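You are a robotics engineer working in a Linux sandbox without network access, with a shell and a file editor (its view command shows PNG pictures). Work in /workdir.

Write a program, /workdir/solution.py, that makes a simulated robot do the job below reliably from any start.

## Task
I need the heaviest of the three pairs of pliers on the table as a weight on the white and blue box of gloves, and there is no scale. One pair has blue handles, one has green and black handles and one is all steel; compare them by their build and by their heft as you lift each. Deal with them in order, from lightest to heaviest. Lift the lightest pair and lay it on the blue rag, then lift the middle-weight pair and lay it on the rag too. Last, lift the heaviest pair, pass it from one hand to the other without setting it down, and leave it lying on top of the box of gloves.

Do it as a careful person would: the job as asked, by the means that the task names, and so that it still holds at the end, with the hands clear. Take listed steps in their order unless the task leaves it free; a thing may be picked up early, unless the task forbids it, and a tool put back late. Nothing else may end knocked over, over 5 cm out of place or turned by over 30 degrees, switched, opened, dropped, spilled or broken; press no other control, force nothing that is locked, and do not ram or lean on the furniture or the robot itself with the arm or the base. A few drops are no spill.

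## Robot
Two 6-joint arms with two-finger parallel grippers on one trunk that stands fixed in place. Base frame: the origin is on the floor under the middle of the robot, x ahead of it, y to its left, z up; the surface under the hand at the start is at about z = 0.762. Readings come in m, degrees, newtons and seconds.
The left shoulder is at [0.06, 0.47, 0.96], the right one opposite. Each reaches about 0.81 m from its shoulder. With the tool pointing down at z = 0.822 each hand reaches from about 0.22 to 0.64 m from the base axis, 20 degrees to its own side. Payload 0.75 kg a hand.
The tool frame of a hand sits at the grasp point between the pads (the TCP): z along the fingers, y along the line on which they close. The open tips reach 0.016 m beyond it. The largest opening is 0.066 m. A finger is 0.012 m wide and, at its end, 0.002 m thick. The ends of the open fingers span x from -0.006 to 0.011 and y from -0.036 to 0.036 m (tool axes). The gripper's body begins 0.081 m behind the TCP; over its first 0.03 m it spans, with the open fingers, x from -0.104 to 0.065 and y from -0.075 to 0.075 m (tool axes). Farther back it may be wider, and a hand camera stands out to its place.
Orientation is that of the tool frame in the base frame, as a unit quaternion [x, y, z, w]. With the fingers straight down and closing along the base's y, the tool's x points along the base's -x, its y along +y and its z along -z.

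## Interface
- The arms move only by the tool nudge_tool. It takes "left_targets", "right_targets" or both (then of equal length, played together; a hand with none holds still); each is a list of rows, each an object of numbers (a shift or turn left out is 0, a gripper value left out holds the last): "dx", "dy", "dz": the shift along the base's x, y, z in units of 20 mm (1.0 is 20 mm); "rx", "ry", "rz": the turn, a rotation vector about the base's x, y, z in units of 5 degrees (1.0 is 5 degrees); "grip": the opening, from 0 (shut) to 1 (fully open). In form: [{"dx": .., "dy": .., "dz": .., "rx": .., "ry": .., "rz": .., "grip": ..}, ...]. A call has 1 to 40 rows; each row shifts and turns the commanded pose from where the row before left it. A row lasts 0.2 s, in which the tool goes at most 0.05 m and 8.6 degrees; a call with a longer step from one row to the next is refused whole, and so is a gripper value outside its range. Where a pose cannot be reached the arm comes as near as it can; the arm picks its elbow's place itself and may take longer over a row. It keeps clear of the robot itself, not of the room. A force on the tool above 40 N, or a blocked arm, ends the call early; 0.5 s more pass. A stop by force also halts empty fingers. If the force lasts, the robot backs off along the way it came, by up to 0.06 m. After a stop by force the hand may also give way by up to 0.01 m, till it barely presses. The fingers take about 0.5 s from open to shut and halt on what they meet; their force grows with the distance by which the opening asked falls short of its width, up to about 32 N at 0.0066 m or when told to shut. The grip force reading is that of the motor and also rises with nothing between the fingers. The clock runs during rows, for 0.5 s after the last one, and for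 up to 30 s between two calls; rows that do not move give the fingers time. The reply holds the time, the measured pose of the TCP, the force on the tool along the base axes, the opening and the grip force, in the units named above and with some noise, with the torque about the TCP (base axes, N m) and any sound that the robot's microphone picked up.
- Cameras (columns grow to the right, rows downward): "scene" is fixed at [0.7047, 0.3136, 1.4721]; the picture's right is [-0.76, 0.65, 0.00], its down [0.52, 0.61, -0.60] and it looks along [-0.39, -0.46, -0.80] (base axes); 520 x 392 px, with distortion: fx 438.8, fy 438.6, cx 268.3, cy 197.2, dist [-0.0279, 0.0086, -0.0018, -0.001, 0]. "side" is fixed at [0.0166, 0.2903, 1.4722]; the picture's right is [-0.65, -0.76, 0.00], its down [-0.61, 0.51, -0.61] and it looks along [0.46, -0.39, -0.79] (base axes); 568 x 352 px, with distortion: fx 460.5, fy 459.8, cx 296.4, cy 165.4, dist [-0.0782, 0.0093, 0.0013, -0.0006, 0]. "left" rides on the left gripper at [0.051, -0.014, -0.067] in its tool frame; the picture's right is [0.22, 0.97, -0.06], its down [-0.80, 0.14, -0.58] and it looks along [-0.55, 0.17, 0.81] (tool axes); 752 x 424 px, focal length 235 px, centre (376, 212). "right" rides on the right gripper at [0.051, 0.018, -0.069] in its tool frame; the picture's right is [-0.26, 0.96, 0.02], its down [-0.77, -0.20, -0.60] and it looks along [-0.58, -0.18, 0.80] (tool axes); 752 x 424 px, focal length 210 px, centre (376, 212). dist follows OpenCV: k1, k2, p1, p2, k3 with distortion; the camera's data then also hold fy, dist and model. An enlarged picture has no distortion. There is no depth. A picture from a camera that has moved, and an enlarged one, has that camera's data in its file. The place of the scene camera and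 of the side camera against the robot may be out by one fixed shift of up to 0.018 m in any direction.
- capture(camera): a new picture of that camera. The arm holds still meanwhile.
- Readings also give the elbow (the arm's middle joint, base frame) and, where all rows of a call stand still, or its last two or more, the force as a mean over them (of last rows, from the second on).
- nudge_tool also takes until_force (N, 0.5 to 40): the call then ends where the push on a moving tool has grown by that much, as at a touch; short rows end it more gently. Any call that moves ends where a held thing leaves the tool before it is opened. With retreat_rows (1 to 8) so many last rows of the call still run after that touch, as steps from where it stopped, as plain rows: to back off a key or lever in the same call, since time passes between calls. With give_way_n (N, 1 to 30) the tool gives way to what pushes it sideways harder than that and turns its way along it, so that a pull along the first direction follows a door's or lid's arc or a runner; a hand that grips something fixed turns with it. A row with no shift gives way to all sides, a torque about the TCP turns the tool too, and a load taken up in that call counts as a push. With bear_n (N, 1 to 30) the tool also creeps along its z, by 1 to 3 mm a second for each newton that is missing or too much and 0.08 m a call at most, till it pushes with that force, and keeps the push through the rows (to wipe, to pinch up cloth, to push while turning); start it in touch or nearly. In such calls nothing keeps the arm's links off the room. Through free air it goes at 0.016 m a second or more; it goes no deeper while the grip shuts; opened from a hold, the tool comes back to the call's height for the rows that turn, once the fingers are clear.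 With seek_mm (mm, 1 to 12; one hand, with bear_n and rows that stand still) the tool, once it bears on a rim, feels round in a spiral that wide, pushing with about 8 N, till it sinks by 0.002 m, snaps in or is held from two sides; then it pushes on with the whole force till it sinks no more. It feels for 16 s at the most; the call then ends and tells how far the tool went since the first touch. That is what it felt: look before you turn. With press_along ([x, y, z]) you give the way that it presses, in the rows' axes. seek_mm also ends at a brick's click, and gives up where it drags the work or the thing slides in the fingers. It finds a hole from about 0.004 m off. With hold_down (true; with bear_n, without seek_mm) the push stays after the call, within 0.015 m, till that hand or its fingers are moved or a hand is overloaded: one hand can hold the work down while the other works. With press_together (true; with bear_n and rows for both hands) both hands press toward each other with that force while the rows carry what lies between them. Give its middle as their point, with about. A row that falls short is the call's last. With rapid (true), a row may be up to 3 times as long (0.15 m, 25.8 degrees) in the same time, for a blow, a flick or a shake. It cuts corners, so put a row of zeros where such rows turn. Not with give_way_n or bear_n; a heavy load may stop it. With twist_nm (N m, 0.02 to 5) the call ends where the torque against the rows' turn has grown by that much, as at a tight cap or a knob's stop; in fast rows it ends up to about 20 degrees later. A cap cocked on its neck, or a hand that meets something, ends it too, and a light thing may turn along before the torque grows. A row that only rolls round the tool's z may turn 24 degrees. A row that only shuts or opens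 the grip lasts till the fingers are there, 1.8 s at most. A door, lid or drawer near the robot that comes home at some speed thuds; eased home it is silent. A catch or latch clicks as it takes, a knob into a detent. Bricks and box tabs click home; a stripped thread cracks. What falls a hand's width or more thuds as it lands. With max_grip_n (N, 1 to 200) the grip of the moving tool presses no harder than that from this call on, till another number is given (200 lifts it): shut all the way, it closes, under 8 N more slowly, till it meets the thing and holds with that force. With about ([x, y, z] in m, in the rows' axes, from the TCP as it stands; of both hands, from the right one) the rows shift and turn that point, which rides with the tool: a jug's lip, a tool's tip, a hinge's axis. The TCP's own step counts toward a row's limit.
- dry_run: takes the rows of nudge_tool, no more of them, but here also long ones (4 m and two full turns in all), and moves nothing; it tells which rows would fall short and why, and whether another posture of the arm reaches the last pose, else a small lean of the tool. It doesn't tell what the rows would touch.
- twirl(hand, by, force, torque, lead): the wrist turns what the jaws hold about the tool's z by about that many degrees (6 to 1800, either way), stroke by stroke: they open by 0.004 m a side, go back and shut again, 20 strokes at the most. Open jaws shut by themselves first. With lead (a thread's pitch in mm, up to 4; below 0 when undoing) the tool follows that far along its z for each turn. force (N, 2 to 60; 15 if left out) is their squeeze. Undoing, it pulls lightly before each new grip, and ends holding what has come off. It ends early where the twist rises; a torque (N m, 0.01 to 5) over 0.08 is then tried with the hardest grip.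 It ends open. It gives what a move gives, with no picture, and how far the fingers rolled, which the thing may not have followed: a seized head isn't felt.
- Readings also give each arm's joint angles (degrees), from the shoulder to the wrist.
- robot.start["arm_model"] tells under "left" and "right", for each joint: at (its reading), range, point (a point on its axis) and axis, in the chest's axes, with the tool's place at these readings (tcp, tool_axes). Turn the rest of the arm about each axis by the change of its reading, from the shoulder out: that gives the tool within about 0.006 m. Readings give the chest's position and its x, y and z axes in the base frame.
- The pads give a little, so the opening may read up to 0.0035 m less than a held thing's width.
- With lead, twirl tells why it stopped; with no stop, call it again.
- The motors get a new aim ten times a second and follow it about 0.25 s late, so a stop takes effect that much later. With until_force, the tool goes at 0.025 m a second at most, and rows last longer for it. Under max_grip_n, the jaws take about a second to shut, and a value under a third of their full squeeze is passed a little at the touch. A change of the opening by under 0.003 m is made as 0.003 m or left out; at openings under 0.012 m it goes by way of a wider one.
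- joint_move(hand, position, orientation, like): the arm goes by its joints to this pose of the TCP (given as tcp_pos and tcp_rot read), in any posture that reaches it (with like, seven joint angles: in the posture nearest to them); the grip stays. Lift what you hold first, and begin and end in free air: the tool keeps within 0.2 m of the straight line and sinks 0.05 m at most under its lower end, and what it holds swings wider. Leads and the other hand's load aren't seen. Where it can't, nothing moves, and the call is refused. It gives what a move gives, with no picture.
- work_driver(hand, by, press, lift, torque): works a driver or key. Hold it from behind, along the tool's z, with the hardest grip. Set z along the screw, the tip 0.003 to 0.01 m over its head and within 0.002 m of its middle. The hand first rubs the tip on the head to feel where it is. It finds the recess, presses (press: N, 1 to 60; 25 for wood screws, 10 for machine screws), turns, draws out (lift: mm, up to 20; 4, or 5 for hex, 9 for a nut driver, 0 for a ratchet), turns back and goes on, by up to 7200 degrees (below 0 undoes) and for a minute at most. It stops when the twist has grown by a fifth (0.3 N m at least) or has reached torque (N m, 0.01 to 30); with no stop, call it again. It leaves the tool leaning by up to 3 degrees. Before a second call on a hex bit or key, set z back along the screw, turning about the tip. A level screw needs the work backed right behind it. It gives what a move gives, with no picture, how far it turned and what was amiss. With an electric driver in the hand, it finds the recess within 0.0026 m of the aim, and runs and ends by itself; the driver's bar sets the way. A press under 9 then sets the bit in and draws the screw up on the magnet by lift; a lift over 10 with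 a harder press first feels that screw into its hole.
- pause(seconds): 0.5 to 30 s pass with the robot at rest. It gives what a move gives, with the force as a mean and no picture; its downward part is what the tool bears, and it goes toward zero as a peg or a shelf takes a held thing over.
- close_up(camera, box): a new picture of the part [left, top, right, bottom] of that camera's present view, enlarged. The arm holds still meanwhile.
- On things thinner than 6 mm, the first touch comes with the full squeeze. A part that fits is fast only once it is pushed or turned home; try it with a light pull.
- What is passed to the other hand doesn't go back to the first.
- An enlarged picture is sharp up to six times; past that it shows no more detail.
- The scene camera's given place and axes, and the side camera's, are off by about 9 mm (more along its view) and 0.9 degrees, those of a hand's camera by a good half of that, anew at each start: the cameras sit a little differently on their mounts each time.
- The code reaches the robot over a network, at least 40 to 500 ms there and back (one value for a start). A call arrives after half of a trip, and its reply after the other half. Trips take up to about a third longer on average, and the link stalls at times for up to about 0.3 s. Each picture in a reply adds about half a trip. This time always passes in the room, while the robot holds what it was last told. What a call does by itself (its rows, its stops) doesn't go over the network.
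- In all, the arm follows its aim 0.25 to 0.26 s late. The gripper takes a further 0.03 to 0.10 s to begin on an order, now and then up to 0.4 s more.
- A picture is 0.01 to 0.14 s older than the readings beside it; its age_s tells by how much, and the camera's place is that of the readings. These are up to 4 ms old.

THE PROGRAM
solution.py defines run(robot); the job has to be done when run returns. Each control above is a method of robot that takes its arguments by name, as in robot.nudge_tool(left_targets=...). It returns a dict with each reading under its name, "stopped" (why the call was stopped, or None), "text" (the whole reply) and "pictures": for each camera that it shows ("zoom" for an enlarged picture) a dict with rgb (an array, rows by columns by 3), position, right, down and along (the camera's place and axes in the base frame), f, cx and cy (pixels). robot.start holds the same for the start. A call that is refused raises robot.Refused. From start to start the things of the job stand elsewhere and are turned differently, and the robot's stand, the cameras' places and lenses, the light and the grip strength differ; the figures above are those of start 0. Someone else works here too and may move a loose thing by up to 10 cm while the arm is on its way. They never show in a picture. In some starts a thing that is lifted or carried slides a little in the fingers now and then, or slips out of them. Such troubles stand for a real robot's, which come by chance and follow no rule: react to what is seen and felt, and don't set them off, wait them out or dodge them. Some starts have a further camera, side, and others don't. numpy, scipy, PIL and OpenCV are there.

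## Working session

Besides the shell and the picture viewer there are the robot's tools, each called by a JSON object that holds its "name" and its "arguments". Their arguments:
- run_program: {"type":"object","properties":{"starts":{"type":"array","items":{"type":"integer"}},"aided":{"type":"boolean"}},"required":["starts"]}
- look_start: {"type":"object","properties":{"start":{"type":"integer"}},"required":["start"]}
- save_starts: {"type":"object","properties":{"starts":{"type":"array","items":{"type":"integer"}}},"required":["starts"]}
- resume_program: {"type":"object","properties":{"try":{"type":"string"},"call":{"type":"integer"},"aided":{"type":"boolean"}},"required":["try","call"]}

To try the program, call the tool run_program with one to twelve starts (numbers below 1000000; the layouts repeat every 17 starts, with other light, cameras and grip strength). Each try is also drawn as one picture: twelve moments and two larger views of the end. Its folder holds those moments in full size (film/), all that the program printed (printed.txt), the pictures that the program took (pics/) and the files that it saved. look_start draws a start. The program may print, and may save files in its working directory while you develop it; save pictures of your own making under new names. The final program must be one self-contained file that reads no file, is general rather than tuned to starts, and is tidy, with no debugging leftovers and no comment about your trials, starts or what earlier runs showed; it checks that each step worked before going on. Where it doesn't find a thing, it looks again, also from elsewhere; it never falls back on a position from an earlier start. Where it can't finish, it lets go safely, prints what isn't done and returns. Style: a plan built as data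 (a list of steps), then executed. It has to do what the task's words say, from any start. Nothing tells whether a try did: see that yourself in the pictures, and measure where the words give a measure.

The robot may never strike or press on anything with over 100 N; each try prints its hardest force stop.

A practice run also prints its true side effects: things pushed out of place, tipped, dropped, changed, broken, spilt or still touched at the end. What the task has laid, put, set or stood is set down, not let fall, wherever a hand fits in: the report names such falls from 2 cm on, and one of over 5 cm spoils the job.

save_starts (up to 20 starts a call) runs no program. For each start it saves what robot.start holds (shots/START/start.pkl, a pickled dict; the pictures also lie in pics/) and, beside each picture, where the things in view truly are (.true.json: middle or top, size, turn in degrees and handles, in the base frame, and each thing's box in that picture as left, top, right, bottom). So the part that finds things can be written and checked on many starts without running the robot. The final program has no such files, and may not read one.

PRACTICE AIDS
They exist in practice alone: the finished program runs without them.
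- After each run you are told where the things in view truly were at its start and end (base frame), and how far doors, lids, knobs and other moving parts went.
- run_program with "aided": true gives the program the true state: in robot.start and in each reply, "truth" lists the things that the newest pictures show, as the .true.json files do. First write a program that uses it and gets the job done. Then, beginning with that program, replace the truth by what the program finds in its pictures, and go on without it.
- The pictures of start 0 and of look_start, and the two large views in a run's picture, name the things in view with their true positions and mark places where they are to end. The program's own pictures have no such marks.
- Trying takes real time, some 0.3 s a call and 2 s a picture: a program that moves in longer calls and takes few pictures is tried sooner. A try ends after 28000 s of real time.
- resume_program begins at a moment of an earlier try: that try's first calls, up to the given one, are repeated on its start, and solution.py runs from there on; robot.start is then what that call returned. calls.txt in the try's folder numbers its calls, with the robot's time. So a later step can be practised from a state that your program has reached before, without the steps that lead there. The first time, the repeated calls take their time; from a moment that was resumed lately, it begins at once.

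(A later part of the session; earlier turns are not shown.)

```bash
cd /workdir && cat src/p2_vision.py
```

```text
# ---------------------------------------------------------------- seeing

GOOD_MATCH, CLEAR_MATCH = 0.66, 0.95


def blur(image, sigma):
    return cv2.GaussianBlur(image, (0, 0), sigma)


def sample(image, u, v):
    return cv2.remap(image, u.astype(np.float32), v.astype(np.float32), cv2.INTER_LINEAR)


def edge_field(image):
    """Edge strength against the surroundings, as a vector at twice the edge's angle."""
    soft = blur(np.sqrt(image + 0.03), 0.7)
    gx, gy = cv2.Scharr(soft, -1, 1, 0) / 32, cv2.Scharr(soft, -1, 0, 1) / 32
    xx, yy, xy = (gx * gx).mean(2), (gy * gy).mean(2), (gx * gy).mean(2)
    scale = np.sqrt((xx + yy + 1e-8) * (blur(xx + yy, 2.0) + 0.012 ** 2))
    return np.dstack([(yy - xx) / scale, -2 * xy / scale])


def colour_map(image, colour):
    """How much each pixel has the colour, 0 to 1, in a picture where the table is (1, 1, 1)."""
    r, g, b = np.moveaxis(blur(image, 0.8), -1, 0)
    blueness = (b - r) / (b + r + 0.15)
    cyan = (g - r) / np.maximum(b - r, 0.03)
    yellow = (g - b) / np.maximum(r - b, 0.03)
    recipes = {
        "dark": lambda: ramp((r + g + b) / 3, 0.6, 0.35),
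        "blue": lambda: ramp(blueness, 0.04, 0.16),
        "navy": lambda: ramp(blueness, 0.1, 0.22) * ramp(cyan, 0.48, 0.3),
        "teal": lambda: ramp(blueness, 0.03, 0.1) * ramp(cyan, 0.25, 0.42) * ramp(r, 0.8, 0.65),
        "green": lambda: ramp((g - np.maximum(r, b)) / (g + 0.15), 0.05, 0.16),
        "orange": lambda: ramp(-blueness, 0.25, 0.4) * ramp(yellow, 0.74, 0.66) * ramp(yellow, 0.1, 0.2),
        "yellow": lambda: ramp(-blueness, 0.12, 0.22) * ramp(yellow, 0.55, 0.68) * ramp(yellow, 1.3, 1.1),
    }
    return recipes[colour]().astype(np.float32)


class View:
    """A picture with its camera: x of the pose is the picture's right, y its down."""

    def __init__(self, picture, pose=None):
        self.lens = np.array([[picture["f"], 0, picture["cx"] - 0.5],
                              [0, picture.get("fy", picture["f"]), picture["cy"] - 0.5], [0, 0, 1]])
        self.pose = camera_pose(picture) if pose is None else pose
        rgb = np.asarray(picture["rgb"], np.float32)
        self.clear = np.ones(rgb.shape[:2], np.float32)
        if picture.get("dist") is not None:
            rgb = cv2.undistort(rgb, self.lens, np.asarray(picture["dist"], float))
        pixels = rgb[::4, ::4].reshape(-1, 3)
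        palest = np.argsort(pixels.min(1))[int(0.85 * len(pixels)):int(0.97 * len(pixels))]
        self.image = rgb / np.maximum(pixels[palest].mean(0), 1)
        self.maps = {}

    @property
    def eye(self):
        return self.pose[:3, 3]

    def project(self, points):
        """Pixel columns and rows of points; those behind the camera land far outside."""
        seen = (points - self.eye) @ (self.pose[:3, :3] @ self.lens.T)
        depth = np.maximum(seen[..., 2], 1e-4)
        return np.where(seen[..., 2] > 1e-4, seen[..., 0] / depth, -1e4), seen[..., 1] / depth

    def rays(self, pixels):
        return np.c_[pixels, np.ones(len(pixels))] @ inverse(self.lens).T @ self.pose[:3, :3].T

    def hide_hull(self, corners):
        """Marks what a convex body close to the camera covers."""
        local = carry(inverse(self.pose), corners)
        local[:, 2] = np.maximum(local[:, 2], 3 * MM)
        pixels = ((local / local[:, 2:]) @ self.lens.T)[:, :2]
        hull = cv2.convexHull(pixels.astype(np.int32))
        cv2.fillConvexPoly(self.clear, hull, 0)
        cv2.polylines(self.clear, [hull], True, 0, 8)

    def hide_balls(self, balls):
        depths = (balls[:, :3] - self.eye) @ self.pose[:3, 2]
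        for u, v, radius, depth in zip(*self.project(balls[:, :3]), balls[:, 3], depths):
            if depth > 2 * radius:
                cv2.circle(self.clear, (int(u), int(v)), int(1.3 * radius * self.lens[0, 0] / depth) + 4, 0, -1)

    def map(self, cue, smear=0):
        """The edge field or a colour's map, blurred by so many pixels."""
        if (cue, smear) not in self.maps:
            if smear:
                found = blur(self.map(cue), smear) * (np.hypot(1, smear / 2) ** 0.7 if cue == "edge" else 1)
            elif cue == "edge":
                found = edge_field(self.image) * self.clear[..., None]
            else:
                found = colour_map(self.image, cue) * self.clear
            self.maps[cue, smear] = found.astype(np.float32)
        return self.maps[cue, smear]


def camera_pose(picture):
    pose = np.eye(4)
    pose[:3] = np.c_[picture["right"], picture["down"], picture["along"], picture["position"]]
    return pose


class FixedCamera:
    """A camera that overlooks the table; its given place is corrected by a thing that a hand has seen."""

    def __init__(self, robot, name):
        self.robot, self.name = robot, name
        self.correction = shift()
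        self.first = View(robot.start["pictures"][name])

    def whole_view(self):
        picture = self.robot.capture(camera=self.name)["pictures"][self.name]
        return View(picture, self.correction @ camera_pose(picture))

    def view_of(self, centre, radius):
        """An enlarged view of a patch of the table, or None if it lies outside the picture."""
        rim = carry(inverse(self.correction), level_with(centre[2], circle(*centre[:2], radius)))
        pixels = np.clip(np.transpose(self.first.project(rim)), 0, self.first.clear.shape[::-1]).astype(int)
        if np.ptp(pixels, axis=0).min() < 50:
            return None
        box = [*pixels.min(0).tolist(), *pixels.max(0).tolist()]
        picture = self.robot.close_up(camera=self.name, box=box)["pictures"]["zoom"]
        return View(picture, self.correction @ camera_pose(picture))

    def align(self, name, known):
        view = self.view_of(known.middle, 0.18)
        seen = view and find_on_plane(name, [view], known.pose[:3, 3], 0.08)
        if seen:
            eye = known.middle + (view.eye - seen.middle) * np.sqrt(known.size / seen.size)
            self.correction = shift(*(eye - view.eye)) @ self.correction
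        print('   align', self.name, self.correction[:3, 3] / MM)  # DEV
        return bool(seen)


def base_cue(cue):
    return "edge" if cue == "foot" else cue.removeprefix("no ")


def swung(points, halves, hinge):
    """Points of pliers whose handles have moved apart by the angle hinge (or by each of many)."""
    flat = (points[:, 0] + 1j * points[:, 1]) * np.exp(0.5j * np.multiply.outer(hinge, halves))
    return np.stack([flat.real, flat.imag, np.broadcast_to(points[:, 2], flat.shape)], -1)


@dataclass
class Sighting:
    """Where a thing is, how well its drawing matches there and how much of it showed."""
    shape: Shape
    pose: np.ndarray
    size: float = 1.0
    hinge: float = 0.0
    match: float = 0.0
    shown: float = 0.0

    def balls(self):
        """The balls that fill it, in its own frame."""
        balls = self.shape.balls
        return np.c_[swung(balls, self.shape.ball_halves, self.hinge), balls[:, 3]] * self.size

    def balls_in_place(self):
        return placed(self.pose, self.balls())

    def own_middle(self):
        """The middle of its bulk, in its own frame."""
        balls = self.balls()
        if not len(balls):
            return UP * self.shape.level * self.size
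        return np.average(balls[:, :3], 0, balls[:, 3] ** 3)

    @property
    def middle(self):
        return carry(self.pose, self.own_middle()[None])[0]

    @property
    def thickness(self):
        return self.shape.thickness * self.size

    def moved(self, by):
        return replace(self, pose=by @ self.pose)

    def hinged(self, hinge, still_half):
        """The same pliers after one half has swung to this hinge angle."""
        return replace(self, hinge=hinge, pose=self.pose @ turn("z", still_half * (self.hinge - hinge) / 2))

    def laid_flat(self, z):
        place = shift(*self.middle[:2], z) @ turn("z", heading(self.pose))
        return replace(self, pose=place @ shift(*-self.own_middle()[:2]))

    def lies_like(self, other):
        """Whether it lies as another sighting of it does, but for the errors of the cameras."""
        turned = abs(heading(inverse(self.pose) @ other.pose)) + abs(self.hinge - other.hinge)
        return (length((self.middle - other.middle)[:2]) < 0.025 and turned < 14 * DEG
                and np.allclose(self.shape.balls, other.shape.balls))

    def from_behind(self):
        """The same pliers, described by the drawing of their other face."""
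        return replace(self, shape=faces_of(self.shape)[-1],
                       pose=self.pose @ shift(z=self.thickness) @ turn("x", np.pi))


def placed(pose, balls):
    centres = carry(pose, balls[..., :3])
    return np.concatenate([centres, np.broadcast_to(balls[..., 3:], centres.shape[:-1] + (1,))], -1)


def matches(shape, views, poses, sizes, hinges, smear=0.0):
    """How well the drawing matches the views at each pose, and the share of it that they show."""
    points = carry(poses, swung(shape.points, shape.halves, hinges) * sizes[:, None, None])
    tangents = swung(shape.tangents, shape.halves, hinges) @ np.swapaxes(poses[:, :3, :3], 1, 2)
    total, shown = np.zeros(len(poses)), np.zeros(len(poses))
    for cue, weight in shape.weights.items():
        spots, ways = points[:, shape.cues == cue], tangents[:, shape.cues == cue]
        found, seen, most = 0, 1e-6, 0
        for view in views:
            distance = length(spots[0].mean(0) - view.eye)
            pixels = smear * view.lens[0, 0] / distance
            u, v = view.project(spots)
            values = sample(view.map(base_cue(cue), 2 ** round(np.log2(pixels)) if pixels > 0.8 else 0), u, v)
            if base_cue(cue) == "edge":
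                du, dv = np.subtract(view.project(spots + ways * MM), (u, v))
                values = (values[..., 0] * (du * du - dv * dv) + values[..., 1] * 2 * du * dv)
                values /= du * du + dv * dv + 1e-9
            if cue == "foot":
                outward = np.cross(ways, poses[:, None, :3, 2])
                values *= 2 * (((view.eye - spots) * outward).sum(-1) > 0)
            share = sample(view.clear, u, v).mean(1)
            found = found + values.mean(1) / distance ** 2
            seen = seen + share / distance ** 2
            most = np.maximum(most, share)
        total += weight * found / seen * np.sqrt(np.minimum(1, most / 0.2))
        shown += most * spots.shape[1] / points.shape[1]
    return total, shown


def refine(start, views, slide=5 * MM, spin=4 * DEG, rise=0.0, tip=0.0, grow=0.0, swing=0.0, rounds=12):
    """The best match near a sighting. The arguments tell about how far each part may be off."""
    random = np.random.default_rng(0)
    doubt = np.array([slide, slide, rise, tip, tip, spin, grow, swing])
    centre = start.own_middle()
    sight = start.pose[:3, :3].T @ (np.mean([view.eye for view in views], 0) - start.middle)
    slant = sight[:2] / sight[2] if sight[2] > 0.4 * length(sight) else np.zeros(2)

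    def varied(steps):
        x, y, z, about_x, about_y, about_z, larger, wider = (steps * doubt).T
        sizes = np.exp(larger)
        poses = (start.pose @ shift(centre[0] + x + z * slant[0], centre[1] + y + z * slant[1], z)
                 @ turn("x", about_x) @ turn("y", about_y) @ turn("z", about_z)
                 @ shift(-centre[0] * sizes, -centre[1] * sizes))
        return poses, start.size * sizes, np.clip(start.hinge + wider, *start.shape.hinge)

    mean, spread = np.zeros(8), np.eye(8)
    for _ in range(rounds):
        steps = np.r_[[mean], random.multivariate_normal(mean, spread, 140)]
        smear = 0.4 * slide * np.sqrt(np.linalg.eigvalsh(spread[:2, :2])[0])
        scores = matches(start.shape, views, *varied(steps), smear)[0] - 0.003 * (steps ** 2).sum(1)
        best = steps[np.argsort(-scores)[:18]]
        spread = 0.3 * spread + 0.7 * np.cov(best.T) + 0.3 * np.outer(best.mean(0) - mean, best.mean(0) - mean)
        mean = best.mean(0)
    result = varied(mean[None])
    return Sighting(start.shape, *(column[0] for column in (*result, *matches(start.shape, views, *result))))


def search(like, views, frame, reach, trials, count):
    """Likely places of a thing on the plane z = 0 of a frame, up to reach from its origin.
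    Each trial is a way that it may point and a hinge angle."""
    shape = like.shape
    cell = (2 if len(shape.balls) else 3) * MM
    rim = int(shape.radius * like.size / cell) + 4
    side = fft.next_fast_len(2 * (int(reach / cell) + rim), True)
    marks = (np.arange(side) - side // 2) * cell
    x, y = np.meshgrid(marks, marks)
    plane = carry(frame, np.dstack([x, y, np.full_like(x, shape.level * like.size)]))
    colours = sorted({base_cue(cue) for cue in shape.weights} - {"edge"})
    layers, cover = np.zeros((side, side, 2 + len(colours)), np.float32), 1e-3
    for view in views:
        u, v = view.project(plane)
        top = sample(view.image, u, v)
        weight = cv2.erode(sample(view.clear, u, v), np.ones((5, 5))) / length(plane - view.eye) ** 4
        layers += np.dstack([edge_field(top)] + [colour_map(top, c) for c in colours]) * weight[..., None]
        cover = cover + weight
    spectrum = fft.rfft2(blur(layers / cover[..., None].astype(np.float32), 0.9), axes=(0, 1))

    best, which = np.full((side, side), -9.0), np.zeros((side, side), int)
    for index, (way, hinge) in enumerate(trials):
        points = carry(turn("z", way), swung(shape.points, shape.halves, hinge)) * like.size
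        tx, ty, _ = carry(turn("z", way), swung(shape.tangents, shape.halves, hinge)).T
        columns, rows = np.rint(points[:, :2] / cell).astype(int).T
        stamp = np.zeros_like(layers)
        for cue, weight in shape.weights.items():
            mine = shape.cues == cue
            if cue == "edge":
                values = {0: (tx * tx - ty * ty)[mine], 1: (2 * tx * ty)[mine]}
            else:
                values = {} if cue == "foot" else {2 + colours.index(base_cue(cue)): 1.0}
            for layer, value in values.items():
                np.add.at(stamp, (rows[mine], columns[mine], layer), value * weight / mine.sum())
        score = fft.irfft2((spectrum * fft.rfft2(stamp, axes=(0, 1)).conj()).sum(2), (side, side))
        which[score > best] = index
        best = np.maximum(best, score)
    best[np.maximum(abs(x), abs(y)) > reach] = -9
    peaks = np.argwhere((best == ndimage.maximum_filter(best, 7)) & (best > -9))
    found = []
    for row, column in sorted(peaks, key=lambda peak: -best[tuple(peak)])[:count]:
        way, hinge = trials[which[row, column]]
        pose = frame @ shift(marks[column], marks[row]) @ turn("z", way)
        found.append(Sighting(shape, pose, like.size, hinge, best[row, column]))
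    return found


def surest(sightings, least_shown):
    """The best of the sightings, if any is good enough to be believed."""
    print('   cands', [(round(float(s.match), 2), round(float(s.shown), 2)) for s in sightings])  # DEV
    best = max(sightings, key=lambda one: one.match * np.sqrt(one.shown), default=None)
    return best if best and best.match > GOOD_MATCH and best.shown > least_shown else None


def against_background(sighting, views):
    """Pliers, with their match lowered where the drawing also fits the ground around them."""
    around = shift(*circle(0, 0, 0.03).T) @ sighting.pose
    ones = np.ones(len(around))
    ground = matches(sighting.shape, views, around, sighting.size * ones, sighting.hinge * ones)[0].mean()
    return replace(sighting, match=sighting.match - max(0, ground - 0.15))


def sightings_on_plane(name, views, centre, reach):
    """Batches of possible sightings of a thing that lies at the height of the centre and up to reach from it."""
    ways = np.arange(0, 90 if name == RAG else 360, 8 if name in PLIERS else 6) * DEG
    limits = SHAPES[name][0].hinge
    for hinges in ([0.0], limits.sum() * np.array([0.25, 0.5, 0.75, 1]))[:1 + limits.any()]:
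        for shape in SHAPES[name]:
            guesses = search(Sighting(shape, shift()), views, shift(*centre), reach, list(product(ways, hinges)), 3)
            found = [refine(guess, views, grow=0.025, swing=3 * DEG * any(hinges)) for guess in guesses]
            yield [against_background(one, views) for one in found] if name in PLIERS else found


def find_on_plane(name, views, centre, reach):
    return surest(sum(sightings_on_plane(name, views, centre, reach), []), 0.7)


def find_near(like, view, tip=0.0):
    """A thing within a few centimetres of where it is expected, seen from close by; or None."""
    def polished(guess):
        for share in (1, 0.4):
            guess = refine(guess, [view], slide=4 * MM * share, spin=4 * DEG * share, rise=5 * MM * share,
                           tip=tip, swing=4 * DEG)
        return guess

    unmoved = polished(like)
    if unmoved.match > CLEAR_MATCH and unmoved.shown > 0.15:
        return unmoved
    trials = [(way, hinge) for hinge in np.unique([like.hinge, *np.linspace(*like.shape.hinge, 4)])
              for way in np.arange(-36, 37, 6) * DEG if abs(way) < 19 * DEG + abs(hinge - like.hinge) / 2]
    guesses = []
    for face in faces_of(like.shape):
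        some = [guess for z in np.arange(-36, 37, 9) * MM
                for guess in search(replace(like, shape=face), [view], like.pose @ shift(z=z), 0.05, trials, 1)]
        guesses += sorted(some, key=lambda guess: -guess.match)[:3]
    best = surest([unmoved, *map(polished, guesses)], 0.15)
    return unmoved if best and unmoved.match > best.match - 0.04 else best


def find_in_hand(like, view, hand, held_half):
    """Pliers that may have slid, tipped or swung shut in the fingers of the hand with the camera; or None."""
    slide, tip, hinge = np.array(list(product(
        np.arange(-15, 16, 3) * MM, np.arange(-60, 61, 4) * DEG, np.linspace(*like.shape.hinge, 7)))).T
    pads = hand @ shift(z=-like.thickness / 2)
    poses = pads @ turn("y", tip) @ inverse(pads) @ like.hinged(hinge, held_half).pose
    poses[:, :3, 3] += np.outer(slide, unit(np.cross(hand[:3, 1], like.pose[:3, 2])))
    match, shown = matches(like.shape, [view], poses, np.full(len(poses), like.size), hinge, smear=1.5 * MM)
    guesses = [like] + [replace(like, pose=poses[i], hinge=hinge[i]) for i in np.argsort(-match * np.sqrt(shown))[:4]]
    return surest([refine(guess, [view], slide=3 * MM, spin=3 * DEG, rise=3 * MM, tip=3 * DEG, swing=4 * DEG, rounds=18)
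                   for guess in guesses], 0.2)


def common_spots(first, second, level):
    """Pixels in two views that show the same spots, and whether each spot is on the rag."""
    def texture(view):
        grey = blur(np.sqrt(view.image.mean(2)), 0.9)
        return np.clip(128 + 900 * (grey - blur(grey, 6)), 0, 255).astype(np.uint8)

    through_plane = np.eye(3) + np.outer(first.eye - second.eye, UP) / (level - first.eye[2])
    warp = second.lens @ second.pose[:3, :3].T @ through_plane @ first.pose[:3, :3] @ inverse(first.lens)
    size, flags = first.clear.shape[::-1], cv2.WARP_INVERSE_MAP | cv2.INTER_LINEAR
    here, there = texture(first), cv2.warpPerspective(texture(second), warp, size, flags=flags)
    both = (first.clear * cv2.warpPerspective(second.clear, warp, size, flags=flags) > 0.99).astype(np.uint8)
    both = cv2.erode(both, np.ones((21, 21)), borderValue=0)
    cloth = cv2.erode(cloth_mask(first), np.ones((13, 13)))
    spots = [cv2.goodFeaturesToTrack(here, 150, 0.02, 6, mask=mask, blockSize=7)
             for mask in (both * cloth, both * (1 - cloth))]
    if spots[0] is None:
        return np.zeros((0, 2)), np.zeros((0, 2)), np.zeros(0, bool)
    spots = np.concatenate([some for some in spots if some is not None])
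    moved, went, _ = cv2.calcOpticalFlowPyrLK(here, there, spots, None, winSize=(17, 17), maxLevel=2)
    back, came, _ = cv2.calcOpticalFlowPyrLK(there, here, moved, None, winSize=(17, 17), maxLevel=2)
    good = (went & came)[:, 0].astype(bool) & (length(back - spots)[:, 0] < 0.4)
    spots, moved = spots[good, 0], cv2.perspectiveTransform(moved, warp)[good, 0]
    return spots, moved, cloth[spots[:, 1].astype(int), spots[:, 0].astype(int)] > 0


def cloth_mask(view):
    """The largest mottled blue patch of a picture that is ringed by the white table."""
    blue = (view.map("teal", 2) > 0.5).astype(np.uint8)
    blue = cv2.morphologyEx(ndimage.binary_fill_holes(blue).astype(np.uint8), cv2.MORPH_OPEN, np.ones((9, 9)))
    labels, count = ndimage.label(blue)
    pale = (view.image.min(2) > 0.7) & (view.clear > 0)

    def merit(label):
        patch = (labels == label).astype(np.uint8)
        ring = (cv2.dilate(patch, np.ones((25, 25))) > cv2.dilate(patch, np.ones((11, 11)))) & (view.clear > 0)
        return np.sqrt(patch.sum()) * (pale[ring].sum() / (ring.sum() + 1)) ** 3

    return (labels == max(range(1, count + 1), key=merit, default=-1)).astype(np.uint8)


def rough_rag(view, table):
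    """The middle of the rag by its colour alone, or None."""
    rays = view.rays(np.argwhere(cloth_mask(view))[::7, ::-1])
    if len(rays) < 20 or rays[:, 2].max() > -0.1:
        return None
    points = view.eye + rays * (table - view.eye[2]) / rays[:, 2:]
    middle, sides, _ = cv2.minAreaRect(points[:, :2].astype(np.float32))
    return (*middle, table) if 0.06 < min(sides) and 0.11 < max(sides) < 0.26 and 0.2 < middle[0] < 0.8 else None


def true_lean(views, level):
    """From views of the rag by one hand: the turn that its readings miss, and the rag's height."""
    pairs = [(i, j, *common_spots(views[i], views[j], level))
             for i in range(len(views)) for j in range(i + 1, len(views))]
    if sum(on_rag.sum() >= 12 for *_, on_rag in pairs) < 2:
        raise Trouble(f"the {RAG} did not show in enough views")

    def misfit(guess):
        wobble = guess[4:].reshape(-1, 6) * np.repeat([0.4 * MM, 0.1 * DEG], 3)
        turns = Rotation.from_rotvec(guess[:3] * DEG + wobble[:, 3:]).as_matrix()
        eyes = [view.eye + small[:3] for view, small in zip(views, wobble)]
        errors = []
        for i, j, here, there, on_rag in pairs:
            a, b = unit(views[i].rays(here)) @ turns[i].T, unit(views[j].rays(there)) @ turns[j].T
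            spots = eyes[i] + a[on_rag] * (level + guess[3] * MM - eyes[i][2]) / a[on_rag, 2:]
            errors += [(unit(spots - eyes[j]) - b[on_rag]).ravel(),
                       (unit(np.cross(a, eyes[j] - eyes[i])) * b).sum(1)[~on_rag]]
        errors = np.concatenate(errors) * views[0].lens[0, 0] / 0.4
        return np.r_[np.sign(errors) * np.sqrt(np.log1p(errors ** 2)), guess[:3] / 4, guess[3] / 20, guess[4:]]

    best = least_squares(misfit, np.zeros(4 + 6 * len(views)), diff_step=None, max_nfev=60).x
    return best[:3] * DEG, level + best[3] * MM
```

```bash
cd /workdir && cat src/p3_arm.py src/p4_world.py
```

```text
# ---------------------------------------------------------------- the arms

TIP = shift(4 * MM, 0, 16 * MM)
FULL_OPENING = 66 * MM
ROW_UNITS = np.repeat([20 * MM, 5 * DEG], 3)
DEAD_BAND = np.array([0.28, 1.1, 0.7, 0.25, 0.3, 0.3]) * DEG
FINGER_BALLS = MM * np.array([
    (-3.5, 1.5, -2, 2), (3.5, 1.5, -2, 2), (-4.5, 2.7, -7, 2.8), (4.5, 2.7, -7, 2.8),
    (-5, 4.5, -14, 4), (5, 4.5, -14, 4), (-8, 7, -24, 6.5), (5, 7, -24, 6.5),
    (-11, 11, -38, 9), (7, 11, -38, 9), (-16, 17, -60, 16), (9, 17, -60, 16)])
FINGER_CORNERS = MM * np.array([
    (-5, -0.5, 0), (6, -0.5, 0), (6, 2, 0), (15, 19, -42), (24, 30, -66), (-30, 5, -72), (-30, 30, -72), (24, 5, -72)])
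BODY_BALLS = MM * np.array(
    [(-4, y, -106, 30) for y in (-60, -30, 0, 30, 60)]
    + [(50, -14, -98, 17), (50, 14, -98, 17), (-92, -10, -146, 31), (-92, 10, -146, 31),
       (-50, 0, -140, 22), (-4, 0, -150, 42), (-4, 0, -205, 45)])


def hand_balls(opening):
    """Balls that fill a hand, from the point between its fingertips: fingers first, then body."""
    finger = FINGER_BALLS + np.multiply.outer(opening, (0, 0.5, 0, 0))[..., None, :]
    body = np.broadcast_to(BODY_BALLS, finger.shape[:-2] + BODY_BALLS.shape)
    return np.concatenate([finger, finger * (1, -1, 1, 1), body], -2)


class Linkage:
    """Kinematics of an arm. Its angles: pan, shoulder, elbow, forearm roll, wrist bend, tool roll."""

    def __init__(self, model, chest):
        self.shoulder, elbow, wrist = carry(chest, np.array(model["point"])[[1, 3, 5]])
        tool = np.eye(4)
        tool[:3] = np.c_[np.transpose(model["tool_axes"]), model["tcp"]]
        tool = chest @ tool
        self.links = length(np.diff([self.shoulder, elbow, wrist, tool[:3, 3]], axis=0))
        rest = self.angles(tool)
        limits = []
        for own, joint in enumerate((0, 1, 3, 4, 5, 6)):
            axis = step_between(self.tool(rest), self.tool(rest + 0.1 * np.eye(6)[own]))[3:]
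            sign = np.sign(axis @ chest[:3, :3] @ model["axis"][joint])
            limits.append(sorted(rest[own] + sign * (np.array(model["range"][joint]) - model["at"][joint]) * DEG))
        self.low, self.high = np.transpose(limits)
        self.low[[2, 4]] = np.maximum(self.low[[2, 4]], (18 * DEG, 8 * DEG))

    def angles(self, tool):
        upper, fore, hand = self.links
        wrist = tool[..., :3, 3] - hand * tool[..., :3, 2] - self.shoulder
        pan = np.arctan2(wrist[..., 1], wrist[..., 0])
        elbow = np.arccos(np.clip((length(wrist) ** 2 - upper ** 2 - fore ** 2) / (2 * upper * fore), -1, 1))
        shoulder = (-np.arctan2(wrist[..., 2], length(wrist[..., :2]))
                    - np.arctan2(fore * np.sin(elbow), upper + fore * np.cos(elbow)))
        rest = turn("y", -shoulder - elbow) @ turn("z", -pan) @ tool @ turn("y", -np.pi / 2)
        return np.stack([pan, shoulder, elbow, np.arctan2(rest[..., 1, 0], -rest[..., 2, 0]),
                         np.arccos(np.clip(rest[..., 0, 0], -1, 1)),
                         np.arctan2(rest[..., 0, 1], rest[..., 0, 2])], -1)

    def forearm(self, angles):
        return (shift(*self.shoulder) @ turn("z", angles[..., 0]) @ turn("y", angles[..., 1])
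                @ shift(self.links[0]) @ turn("y", angles[..., 2]))

    def tool(self, angles):
        return (self.forearm(angles) @ shift(self.links[1]) @ turn("x", angles[..., 3]) @ turn("y", angles[..., 4])
                @ turn("x", angles[..., 5]) @ shift(self.links[2]) @ turn("y", np.pi / 2))

    def leeway(self, angles):
        """How far the nearest joint is from its limit, a stretched elbow or a straight wrist."""
        return np.minimum(angles - self.low, self.high - angles).min(-1)


class Arm:
    """An arm with its hand and camera. Its pose is that of the point between the fingertips,
    corrected by what the camera has shown of the error in its readings."""

    def __init__(self, robot, side, readings):
        self.robot, self.side, self.readings = robot, side, readings
        chest = np.eye(4)
        chest[:3] = np.c_[np.transpose(readings["chest axes"]), readings["chest position"]]
        self.linkage = Linkage(robot.start["arm_model"][side], chest)
        self.error = np.zeros(6)
        self.mount = inverse(self.pose) @ camera_pose(robot.start["pictures"][side])
        self.lead = np.zeros(6)
        self.load = self.hold = self.lost_at = None
        self.engaged = False

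    def read(self, name):
        return np.array(self.readings[f"{self.side}_{name}"])

    def corrected(self, tool):
        tool = tool.copy()
        tool[..., :3, :3] = Rotation.from_rotvec(self.error[3:]).as_matrix() @ tool[..., :3, :3]
        tool[..., :3, 3] += self.error[:3]
        return tool @ TIP

    def angles_for(self, pose):
        tool = pose @ inverse(TIP)
        tool[..., :3, :3] = Rotation.from_rotvec(-self.error[3:]).as_matrix() @ tool[..., :3, :3]
        tool[..., :3, 3] -= self.error[:3]
        return self.linkage.angles(tool)

    def pose_for(self, angles):
        return self.corrected(self.linkage.tool(angles))

    def leeway(self, pose):
        return self.linkage.leeway(self.angles_for(pose))

    @property
    def pose(self):
        tool = shift(*self.read("tcp_pos"))
        tool[:3, :3] = Rotation.from_quat(self.read("tcp_rot")).as_matrix()
        return self.corrected(tool)

    @property
    def opening(self):
        return float(self.read("gripper_width"))

    def balls(self, pose, opening):
        """Balls that fill the hand and the forearm at a pose."""
        forearm = np.array([(share * self.linkage.links[1], 0, 0, 0.042) for share in (0.2, 0.45, 0.65, 0.83)])
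        return np.concatenate([placed(pose, hand_balls(opening)),
                               placed(self.linkage.forearm(self.angles_for(pose)), forearm)], -2)

    def send(self, rows, **options):
        try:
            reply = self.robot.nudge_tool(**{f"{self.side}_targets": rows}, **options)
        except self.robot.Refused as refusal:
            raise Trouble(f"a move of the {self.side} arm was refused: {refusal}") from refusal
        self.readings.update(reply)
        if self.load and self.opening < 3 * MM:
            self.load, self.lost_at = None, self.pose[:3, 3]
            raise Trouble(f"the pliers slipped out of the {self.side} hand")
        if reply["stopped"]:
            raise Trouble(f"the {self.side} arm {reply['stopped']}")

    def glide(self, *poses, pace=1.0):
        """Moves through poses in short rows. A joint that turns back is first taken across its dead band."""
        path = [self.pose]
        for pose in poses:
            start, step = path[-1], step_between(path[-1], pose)
            count = int(np.ceil(max(length(step[:3]) / 0.024, length(step[3:]) / (5.5 * DEG), 0.01) / pace))
            path += [nudged(start, step * share) for share in np.arange(1, count + 1) / count]
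        angles = self.angles_for(np.array(path))
        aims = [self.linkage.tool(angles[0] + self.lead)]
        for before, after in zip(angles, angles[1:]):
            self.lead = np.clip(self.lead + 3 * (after - before), -DEAD_BAND / 2, DEAD_BAND / 2)
            aims.append(self.linkage.tool(after + self.lead))
        rows = [dict(zip(("dx", "dy", "dz", "rx", "ry", "rz"), (step / ROW_UNITS).tolist()))
                for step in map(step_between, aims, aims[1:])]
        for first in range(0, len(rows), 40):
            self.send(rows[first:first + 40])

    def bend(self, by):
        """Turns the joints slowly by these angles."""
        self.glide(self.pose_for(self.angles_for(self.pose) + by), pace=0.25)

    def settle(self, goal, within=6 * MM, tries=3, pace=1.0):
        """Goes straight to a pose, making up for what the soft joints lag behind."""
        for attempt in range(tries):
            miss = step_between(self.pose, goal)
            if length(miss[:3]) < within and length(miss[3:]) < within / 0.07:
                break
            self.glide(nudged(self.pose, miss * (0.85 if attempt else 1)), pace=pace)
        print('   settle', self.side, attempt, np.round(step_between(self.pose, goal) / np.repeat([MM, DEG], 3), 1))  # DEV

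    def follow(self, path, pace=1.0):
        """Runs along a path, taking up the lag anew after each stretch."""
        for first in range(0, len(path), 16):
            self.glide(*path[first:first + 16], pace=pace)

    def feel_down(self, goal, clearance):
        """Lowers the hand in small steps until it no longer follows; tells whether that was near the goal."""
        way = np.cross(goal[:3, 1], np.cross(UP, goal[:3, 1]))
        way /= way[2]
        self.settle(shift(*way * clearance) @ goal, within=2.5 * MM, tries=5, pace=0.4)
        heights = [self.pose[2, 3] - goal[2, 3]]
        while heights[-1] > -20 * MM and len(heights) < 40:
            step = 0.6 * step_between(self.pose, shift(*way * max(0, heights[-1])) @ goal)
            step[2] = 0
            self.glide(shift(*(way if heights[-1] > 0 else UP) * -3 * MM) @ nudged(self.pose, step))
            heights.append(self.pose[2, 3] - goal[2, 3])
            idle_steps = np.sum(np.array(heights) < heights[-1] + 2 * MM) - 1
            if idle_steps >= (3 if heights[-1] < heights[0] - 5 * MM else 6):
                break
        print('   feel', np.round(np.array(heights) / MM, 1), np.round(step_between(self.pose, goal) / np.repeat([MM, DEG], 3), 1), self.read('wrist_force'))  # DEV
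        self.send([{"dz": min(idle_steps, 3) * 3.5 * MM / ROW_UNITS[2]}])
        self.lead[:] = 0
        return abs(heights[-1]) < 20 * MM

    def lift_off(self):
        """Raises the hand until its fingertips have just left the surface."""
        touching = self.pose[2, 3]
        for _ in range(8):
            if self.pose[2, 3] < touching + 1 * MM:
                self.bend(np.array([0, -0.15, 0, 0, 0, 0]) * DEG)

    def grip(self, opening):
        if opening == 0 or abs(min(opening, FULL_OPENING) - self.opening) > 1 * MM:
            self.send([{"grip": float(np.clip(opening / FULL_OPENING, 0, 1))}, {}])

    def back_off(self, by):
        self.settle(self.pose @ shift(z=-by), within=10 * MM, pace=0.5)
        self.engaged = False

    def heft(self):
        """The downward pull on the hand, as the mean after rising and after sinking: friction cancels in it."""
        rise, pulls = np.array([0, -1.6, -1.6, 0, 0, 0]) * DEG, []
        for stroke in (rise, -rise, rise, -rise):
            self.bend(stroke)
            pulls.append(-self.read("wrist_force")[2])
            print('   heft', self.read("wrist_force"), self.read("tcp_pos"))  # DEV
        return np.mean(pulls)

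    def picture(self):
        return self.robot.capture(camera=self.side)["pictures"][self.side]

    def view(self, picture=None, pose=None, with_load=False):
        """A view from the hand's camera, without the parts that the fingers and their load cover."""
        pose = self.pose if pose is None else pose
        view = View(picture or self.picture(), pose @ self.mount)
        for side in (1, -1):
            view.hide_hull(carry(pose, (FINGER_CORNERS + (0, self.opening / 2, 0)) * (1, side, 1)))
        if self.load and not with_load:
            view.hide_balls(placed(pose, self.load.balls_in_place()))
        return view

    def find_fingers(self, pictures):
        """Corrects the camera's place on the hand by where the open fingers show."""
        views = [View(picture, self.mount) for picture in pictures]
        tries = [refine(Sighting(FINGERS, shift(z=z)), views, slide=5 * MM, rise=5 * MM, spin=0.1 * DEG, rounds=14)
                 for z in (-7 * MM, 0, 7 * MM)]
        best = max(tries, key=lambda sighting: sighting.match)
        self.mount = inverse(best.pose) @ self.mount
        return best.match


# ---------------------------------------------------------------- room to move

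@dataclass
class Solid:
    """An upright block with rounded corners; without length and width, a cylinder."""
    pose: np.ndarray
    half: tuple = (0.0, 0.0)
    radius: float = 0.0
    bottom: float = -1.0
    top: float = 0.0

    def gap(self, balls):
        local = carry(inverse(self.pose), balls[..., :3])
        beside = length(np.maximum(abs(local[..., :2]) - self.half, 0)) - self.radius
        beyond = np.maximum(local[..., 2] - self.top, self.bottom - local[..., 2])
        inside = np.minimum(np.maximum(beside, beyond), 0)
        return (np.hypot(np.maximum(beside, 0), np.maximum(beyond, 0)) + inside - balls[..., 3]).min(-1)


HALF_SIDES = {BOX: np.array([107.5, 61]) * MM, RAG: np.array([79, 79]) * MM}
TRUNK = Solid(shift(), half=(0.17, 0.62), top=0.85)


@dataclass
class Bystander:
    """A tall thing to stay clear of: rings (height and radius in mm) that show in its colour, and its bulk."""
    colour: str
    rings: list
    solids: list


SPRAY_BOTTLE = Bystander(
    "orange", [(8, 24), (80, 26), (110, 21), (130, 14), (148, 12), (170, 15)],
    [Solid(shift(), radius=0.041, top=0.095), Solid(shift(), radius=0.031, top=0.12),
     Solid(shift(), radius=0.02, top=0.19), Solid(shift(), radius=0.046, bottom=0.156, top=0.226),
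     Solid(shift(), radius=0.06, bottom=0.2, top=0.226)])
JAR = Bystander("yellow", [(100, 20), (100, 38), (89, 38)], [Solid(shift(), radius=0.041, top=0.103)])


def gap_between(balls, others):
    """The least gap between each stack of balls and the other balls."""
    apart = length(balls[..., :, None, :3] - others[..., None, :, :3])
    return (apart - balls[..., :, None, 3] - others[..., None, :, 3]).min((-1, -2))


@dataclass
class World:
    """What is known of the table and of the things on it. "missing" tells where to look for a thing
    that has to be found anew; "homes" are places where pliers lay at first."""
    table: float
    things: dict = field(default_factory=dict)
    missing: dict = field(default_factory=dict)
    homes: list = field(default_factory=list)
    bystanders: list = field(default_factory=list)
    tried_grips: list = field(default_factory=list)
    refuted: list = field(default_factory=list)

    def note(self, name, sighting):
        self.things[name] = sighting
        self.missing.pop(name, None)
        print('   note', name, sighting.pose[:3, 3], round(heading(sighting.pose) / DEG), 'size %.3f hinge %.0f m %.2f sh %.2f' % (sighting.size, sighting.hinge / DEG, sighting.match, sighting.shown))  # DEV

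    def doubt(self, *names):
        self.missing.update({name: self.things[name].middle for name in names if name in self.things})

    def refute(self, name):
        """Notes that a thing did not show from close by where it was thought to be."""
        self.refuted.append((name, self.things[name]))
        self.doubt(name)

    def credit(self, name, seen):
        """How far a sighting of a missing thing is to be believed, on the scale of its match."""
        as_before = name in self.things and seen.lies_like(self.things[name])
        refuted = sum(name == other and seen.lies_like(wrong) for other, wrong in self.refuted)
        strayed = ramp(length(seen.middle - self.missing[name]), 0.15, 0.3) if self.homes else 0
        return seen.match * ramp(seen.shown, 0.2, 0.8) + 0.3 * as_before - 0.3 * np.sqrt(refuted) - 0.12 * strayed

    def inside(self, support, points):
        """How far points are inside the outline of the rag or of the box."""
        under = self.things[support]
        local = (points - under.pose[:3, 3]) @ under.pose[:3, :2]
        return (HALF_SIDES[support] * under.size - abs(local)).min(-1)

    def shows_on_box(self, view, seen):
        sight = view.eye - seen.middle
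        return self.inside(BOX, seen.middle + sight * (self.things[BOX].middle[2] - seen.middle[2]) / sight[2]) > 0

    def sightings(self, name, view, centre):
        """Batches of possible sightings of a thing: where it was, on the box, on the table around the centre."""
        if name in self.things:
            yield [refine(self.things[name], [view], slide=8 * MM, rounds=16)]
        may_be_on_box = name in PLIERS and bool(self.homes)
        if may_be_on_box:
            for batch in sightings_on_plane(name, [view], self.things[BOX].middle, 0.13):
                yield [seen for seen in batch if self.shows_on_box(view, seen)]
        for batch in sightings_on_plane(name, [view], centre, 0.25):
            yield [seen for seen in batch if not (may_be_on_box and self.shows_on_box(view, seen))]

    def find(self, name, view, centre):
        """The credit and the sighting of what looks most like a missing thing in a view."""
        best = 0, None
        for batch in self.sightings(name, view, centre):
            best = max([best, *((self.credit(name, seen), seen) for seen in batch)], key=itemgetter(0))
            if best[0] > CLEAR_MATCH:
                break
        print('   find', name, round(best[0], 2), best[1] and best[1].middle)  # DEV
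        return best

    def find_bystanders(self, views, centre):
        """Places the spray bottle and the jar, if they stand anywhere near the centre."""
        x, y = np.array(list(product(*2 * [np.arange(-0.45, 0.45, 0.006)]))).T
        feet = shift(centre[0] + x, centre[1] + y, self.table)[np.hypot(x, y) < 0.45]
        self.bystanders = []
        for kind in (SPRAY_BOTTLE, JAR):
            marks = np.concatenate([level_with(z, circle(0, 0, radius)[:-1:3]) for z, radius in kind.rings])
            found, seen = 0, 0.5
            for view in views:
                pixels = view.project(carry(feet, marks * MM))
                found += sample(view.map(kind.colour), *pixels).mean(1)
                seen += sample(view.clear, *pixels).mean(1)
            score = found / seen
            if score.max() > 0.3:
                foot = feet[score > 0.95 * score.max()].mean(0)
                self.bystanders += [replace(solid, pose=foot) for solid in kind.solids]
                print('   bystander', kind.colour, round(score.max(), 2), foot[:2, 3])  # DEV

    def room(self, balls, mind_box=True):
        """The least gap between each stack of balls and anything tall."""
        solids = [TRUNK, *self.bystanders]
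        if mind_box and BOX in self.things:
            box = self.things[BOX]
            solids.append(Solid(box.pose, HALF_SIDES[BOX] * box.size, top=box.thickness))
        return np.min([solid.gap(balls) for solid in solids], 0)

    def height(self, balls):
        return (balls[..., 2] - balls[..., 3]).min(-1) - self.table

    def room_among_pliers(self, balls, but):
        others = [self.things[name].balls_in_place() for name in PLIERS if name != but and name in self.things]
        return gap_between(balls, np.concatenate(others)) if others else np.ones(balls.shape[:-2])

    def room_beside_rag(self, balls, poses):
        """The gap between the rag's edge and each stack of balls, where its pose is off the rag."""
        rag = self.things[RAG]
        cloth = Solid(rag.pose, HALF_SIDES[RAG] * rag.size, top=2 * rag.thickness)
        return np.where(self.inside(RAG, poses[:, :3, 3]) > 0, np.inf, cloth.gap(balls))

    def rests_on(self, name, support):
        """Whether the pliers lie well inside the top of the rag or of the box."""
        middle = self.things[name].middle
        print('   rests', name, self.inside(support, middle), middle[2] - self.things[support].middle[2])  # DEV
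        return self.inside(support, middle) > 0.022 and abs(middle[2] - self.things[support].middle[2]) < 0.035


class BareTable:
    """A map of the table's free top around the rag: what most views show as an unbroken pale surface."""
    CELL, REACH = 0.003, 0.42

    def __init__(self, views, rag_pose):
        marks = np.arange(-self.REACH, self.REACH, self.CELL)
        self.corner = rag_pose[:2, 3] - self.REACH
        self.points = np.dstack([*np.meshgrid(marks, marks), np.zeros(2 * marks.shape)]) + rag_pose[:3, 3]
        beyond_rag = (abs(carry(inverse(rag_pose), self.points)[..., :2]) - HALF_SIDES[RAG]).max(-1)
        votes = np.zeros(beyond_rag.shape)
        for view in views:
            pixels = view.project(self.points)
            top, shown = blur(sample(blur(view.image, 1), *pixels), 0.7), sample(view.clear, *pixels) > 0.99
            plain = shown & (top.min(2) > 0.55) & (np.hypot(*np.gradient(top, axis=(0, 1))).max(2) < 0.022)
            labels = ndimage.label(ndimage.binary_opening(plain, iterations=2))[0]
            beside_rag = labels[(abs(beyond_rag - 0.02) < 0.006) & (labels > 0)]
            votes += np.isin(labels, beside_rag) - 0.45 * shown
        self.margins = ndimage.distance_transform_edt(np.pad(votes[1:-1, 1:-1] > 0, 1)).astype(np.float32) * self.CELL

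    def places(self):
        return self.points[::5, ::5, :2][self.margins[::5, ::5] > 0.03]

    def margin(self, balls):
        cells = (balls[..., :2] - self.corner) / self.CELL
        return (ndimage.map_coordinates(self.margins, cells.T[::-1], order=1).T - balls[..., 3]).min(-1)


def shortfall(value, wanted, least):
    """A cost that is 0 from the wanted value up, 1 at the least, and prohibitive below that."""
    return np.where(value < least, np.inf, ramp(value, wanted, least) ** 2)


def travel(start, goal):
    return (abs(goal - start) * (1, 1, 1, 0.5, 0.5, 0.4)).sum(-1)


def route(arm, goal, world, other, floor=0.05):
    """Poses that take an arm and its load to the goal, clear of the things and the other arm."""
    start, end = arm.angles_for(arm.pose), arm.angles_for(goal)
    obstacle = other.balls(other.pose, other.opening)
    if other.load:
        obstacle = np.r_[obstacle, placed(other.pose, other.load.balls_in_place())]

    def spare(angles):
        poses = arm.pose_for(angles)
        balls = arm.balls(poses, arm.opening)
        if arm.load:
            balls = np.concatenate([balls, placed(poses, arm.load.balls_in_place())], -2)
        return np.stack([world.room(balls) - 0.035, gap_between(balls, obstacle) - 0.04,
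                         world.height(balls) - floor], -1)

    def leg(a, b):
        return np.linspace(a, b, int(travel(a, b) / (4 * DEG)) + 2)[1:]

    random = np.random.default_rng(0)
    needed = np.minimum(0, spare(np.array([start, end]))) - 3 * MM
    best = None
    for attempt in range(150):
        corners = [start, end]
        if attempt:
            poses = arm.pose_for(start + np.outer(random.uniform((0, 0.6), (0.4, 1)), end - start))
            scale = 0.02 + 0.0015 * attempt
            poses[:, :3, 3] += scale * ((-0.3, 0, 0.7) + random.normal(0, 0.4, 3) + random.normal(0, 0.25, (2, 3)))
            if arm.leeway(poses).min() < 0:
                continue
            corners[1:1] = arm.angles_for(poses)
        angles = np.concatenate(list(map(leg, corners, corners[1:])))
        near = ramp(np.array([travel(start, angles), travel(end, angles)]), 0.6, 0.1)[..., None]
        worst = (spare(angles) - (needed[:, None] * near).min(0)).min()
        if best is None or worst > best[0]:
            best = worst, angles
        if worst >= 0:
            break
    if best[0] < -0.015:
        raise Trouble(f"no free way for the {arm.side} arm")
    return arm.pose_for(best[1])


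def viewpoint(arm, window, spot, radius, heights, world, avoid=()):
    """A pose from which the hand's camera sees a patch of the table as squarely as it can."""
    steps = np.array([-0.45, -0.35, -0.26, -0.18, -0.11, -0.05, 0, 0.05, 0.11, 0.18, 0.26, 0.35, 0.45])
    x, y, z, way, lean = np.array(list(product(
        steps[steps < 0.12], steps, heights, np.arange(-150, 151, 30) * DEG, np.array([-12, 0, 14, 28]) * DEG))).T
    poses = shift(spot[0] + x, spot[1] + y, world.table + z) @ turn("z", way) @ turn("y", -lean) @ DOWN
    poses = poses[(arm.leeway(poses) > 8 * DEG) & (poses[:, 0, 3] > 0.24)]
    marks = np.r_[level_with(spot[2], circle(*spot[:2], radius)[:-1:2]), [spot] * 3]
    shown = sample(window.clear, *window.project(carry(inverse(poses), marks))).mean(1)
    sight = (poses @ arm.mount)[:, :3, 3] - spot
    cost = (6 * (1 - shown) + 1.5 * np.arccos(unit(sight)[:, 2]) ** 2 + 3 * length(sight)
            + 0.3 * travel(arm.angles_for(arm.pose), arm.angles_for(poses)))
    for place in avoid:
        cost += 5 * ramp(length(poses[:, :3, 3] - place), 0.12, 0.04)
    best = np.argsort(cost)[:600]
    cost = cost[best] + shortfall(world.room(arm.balls(poses[best], FULL_OPENING)), 0.07, 0.04)
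    return (poses[best[cost.argmin()]], cost.min()) if len(best) else (None, np.inf)
```

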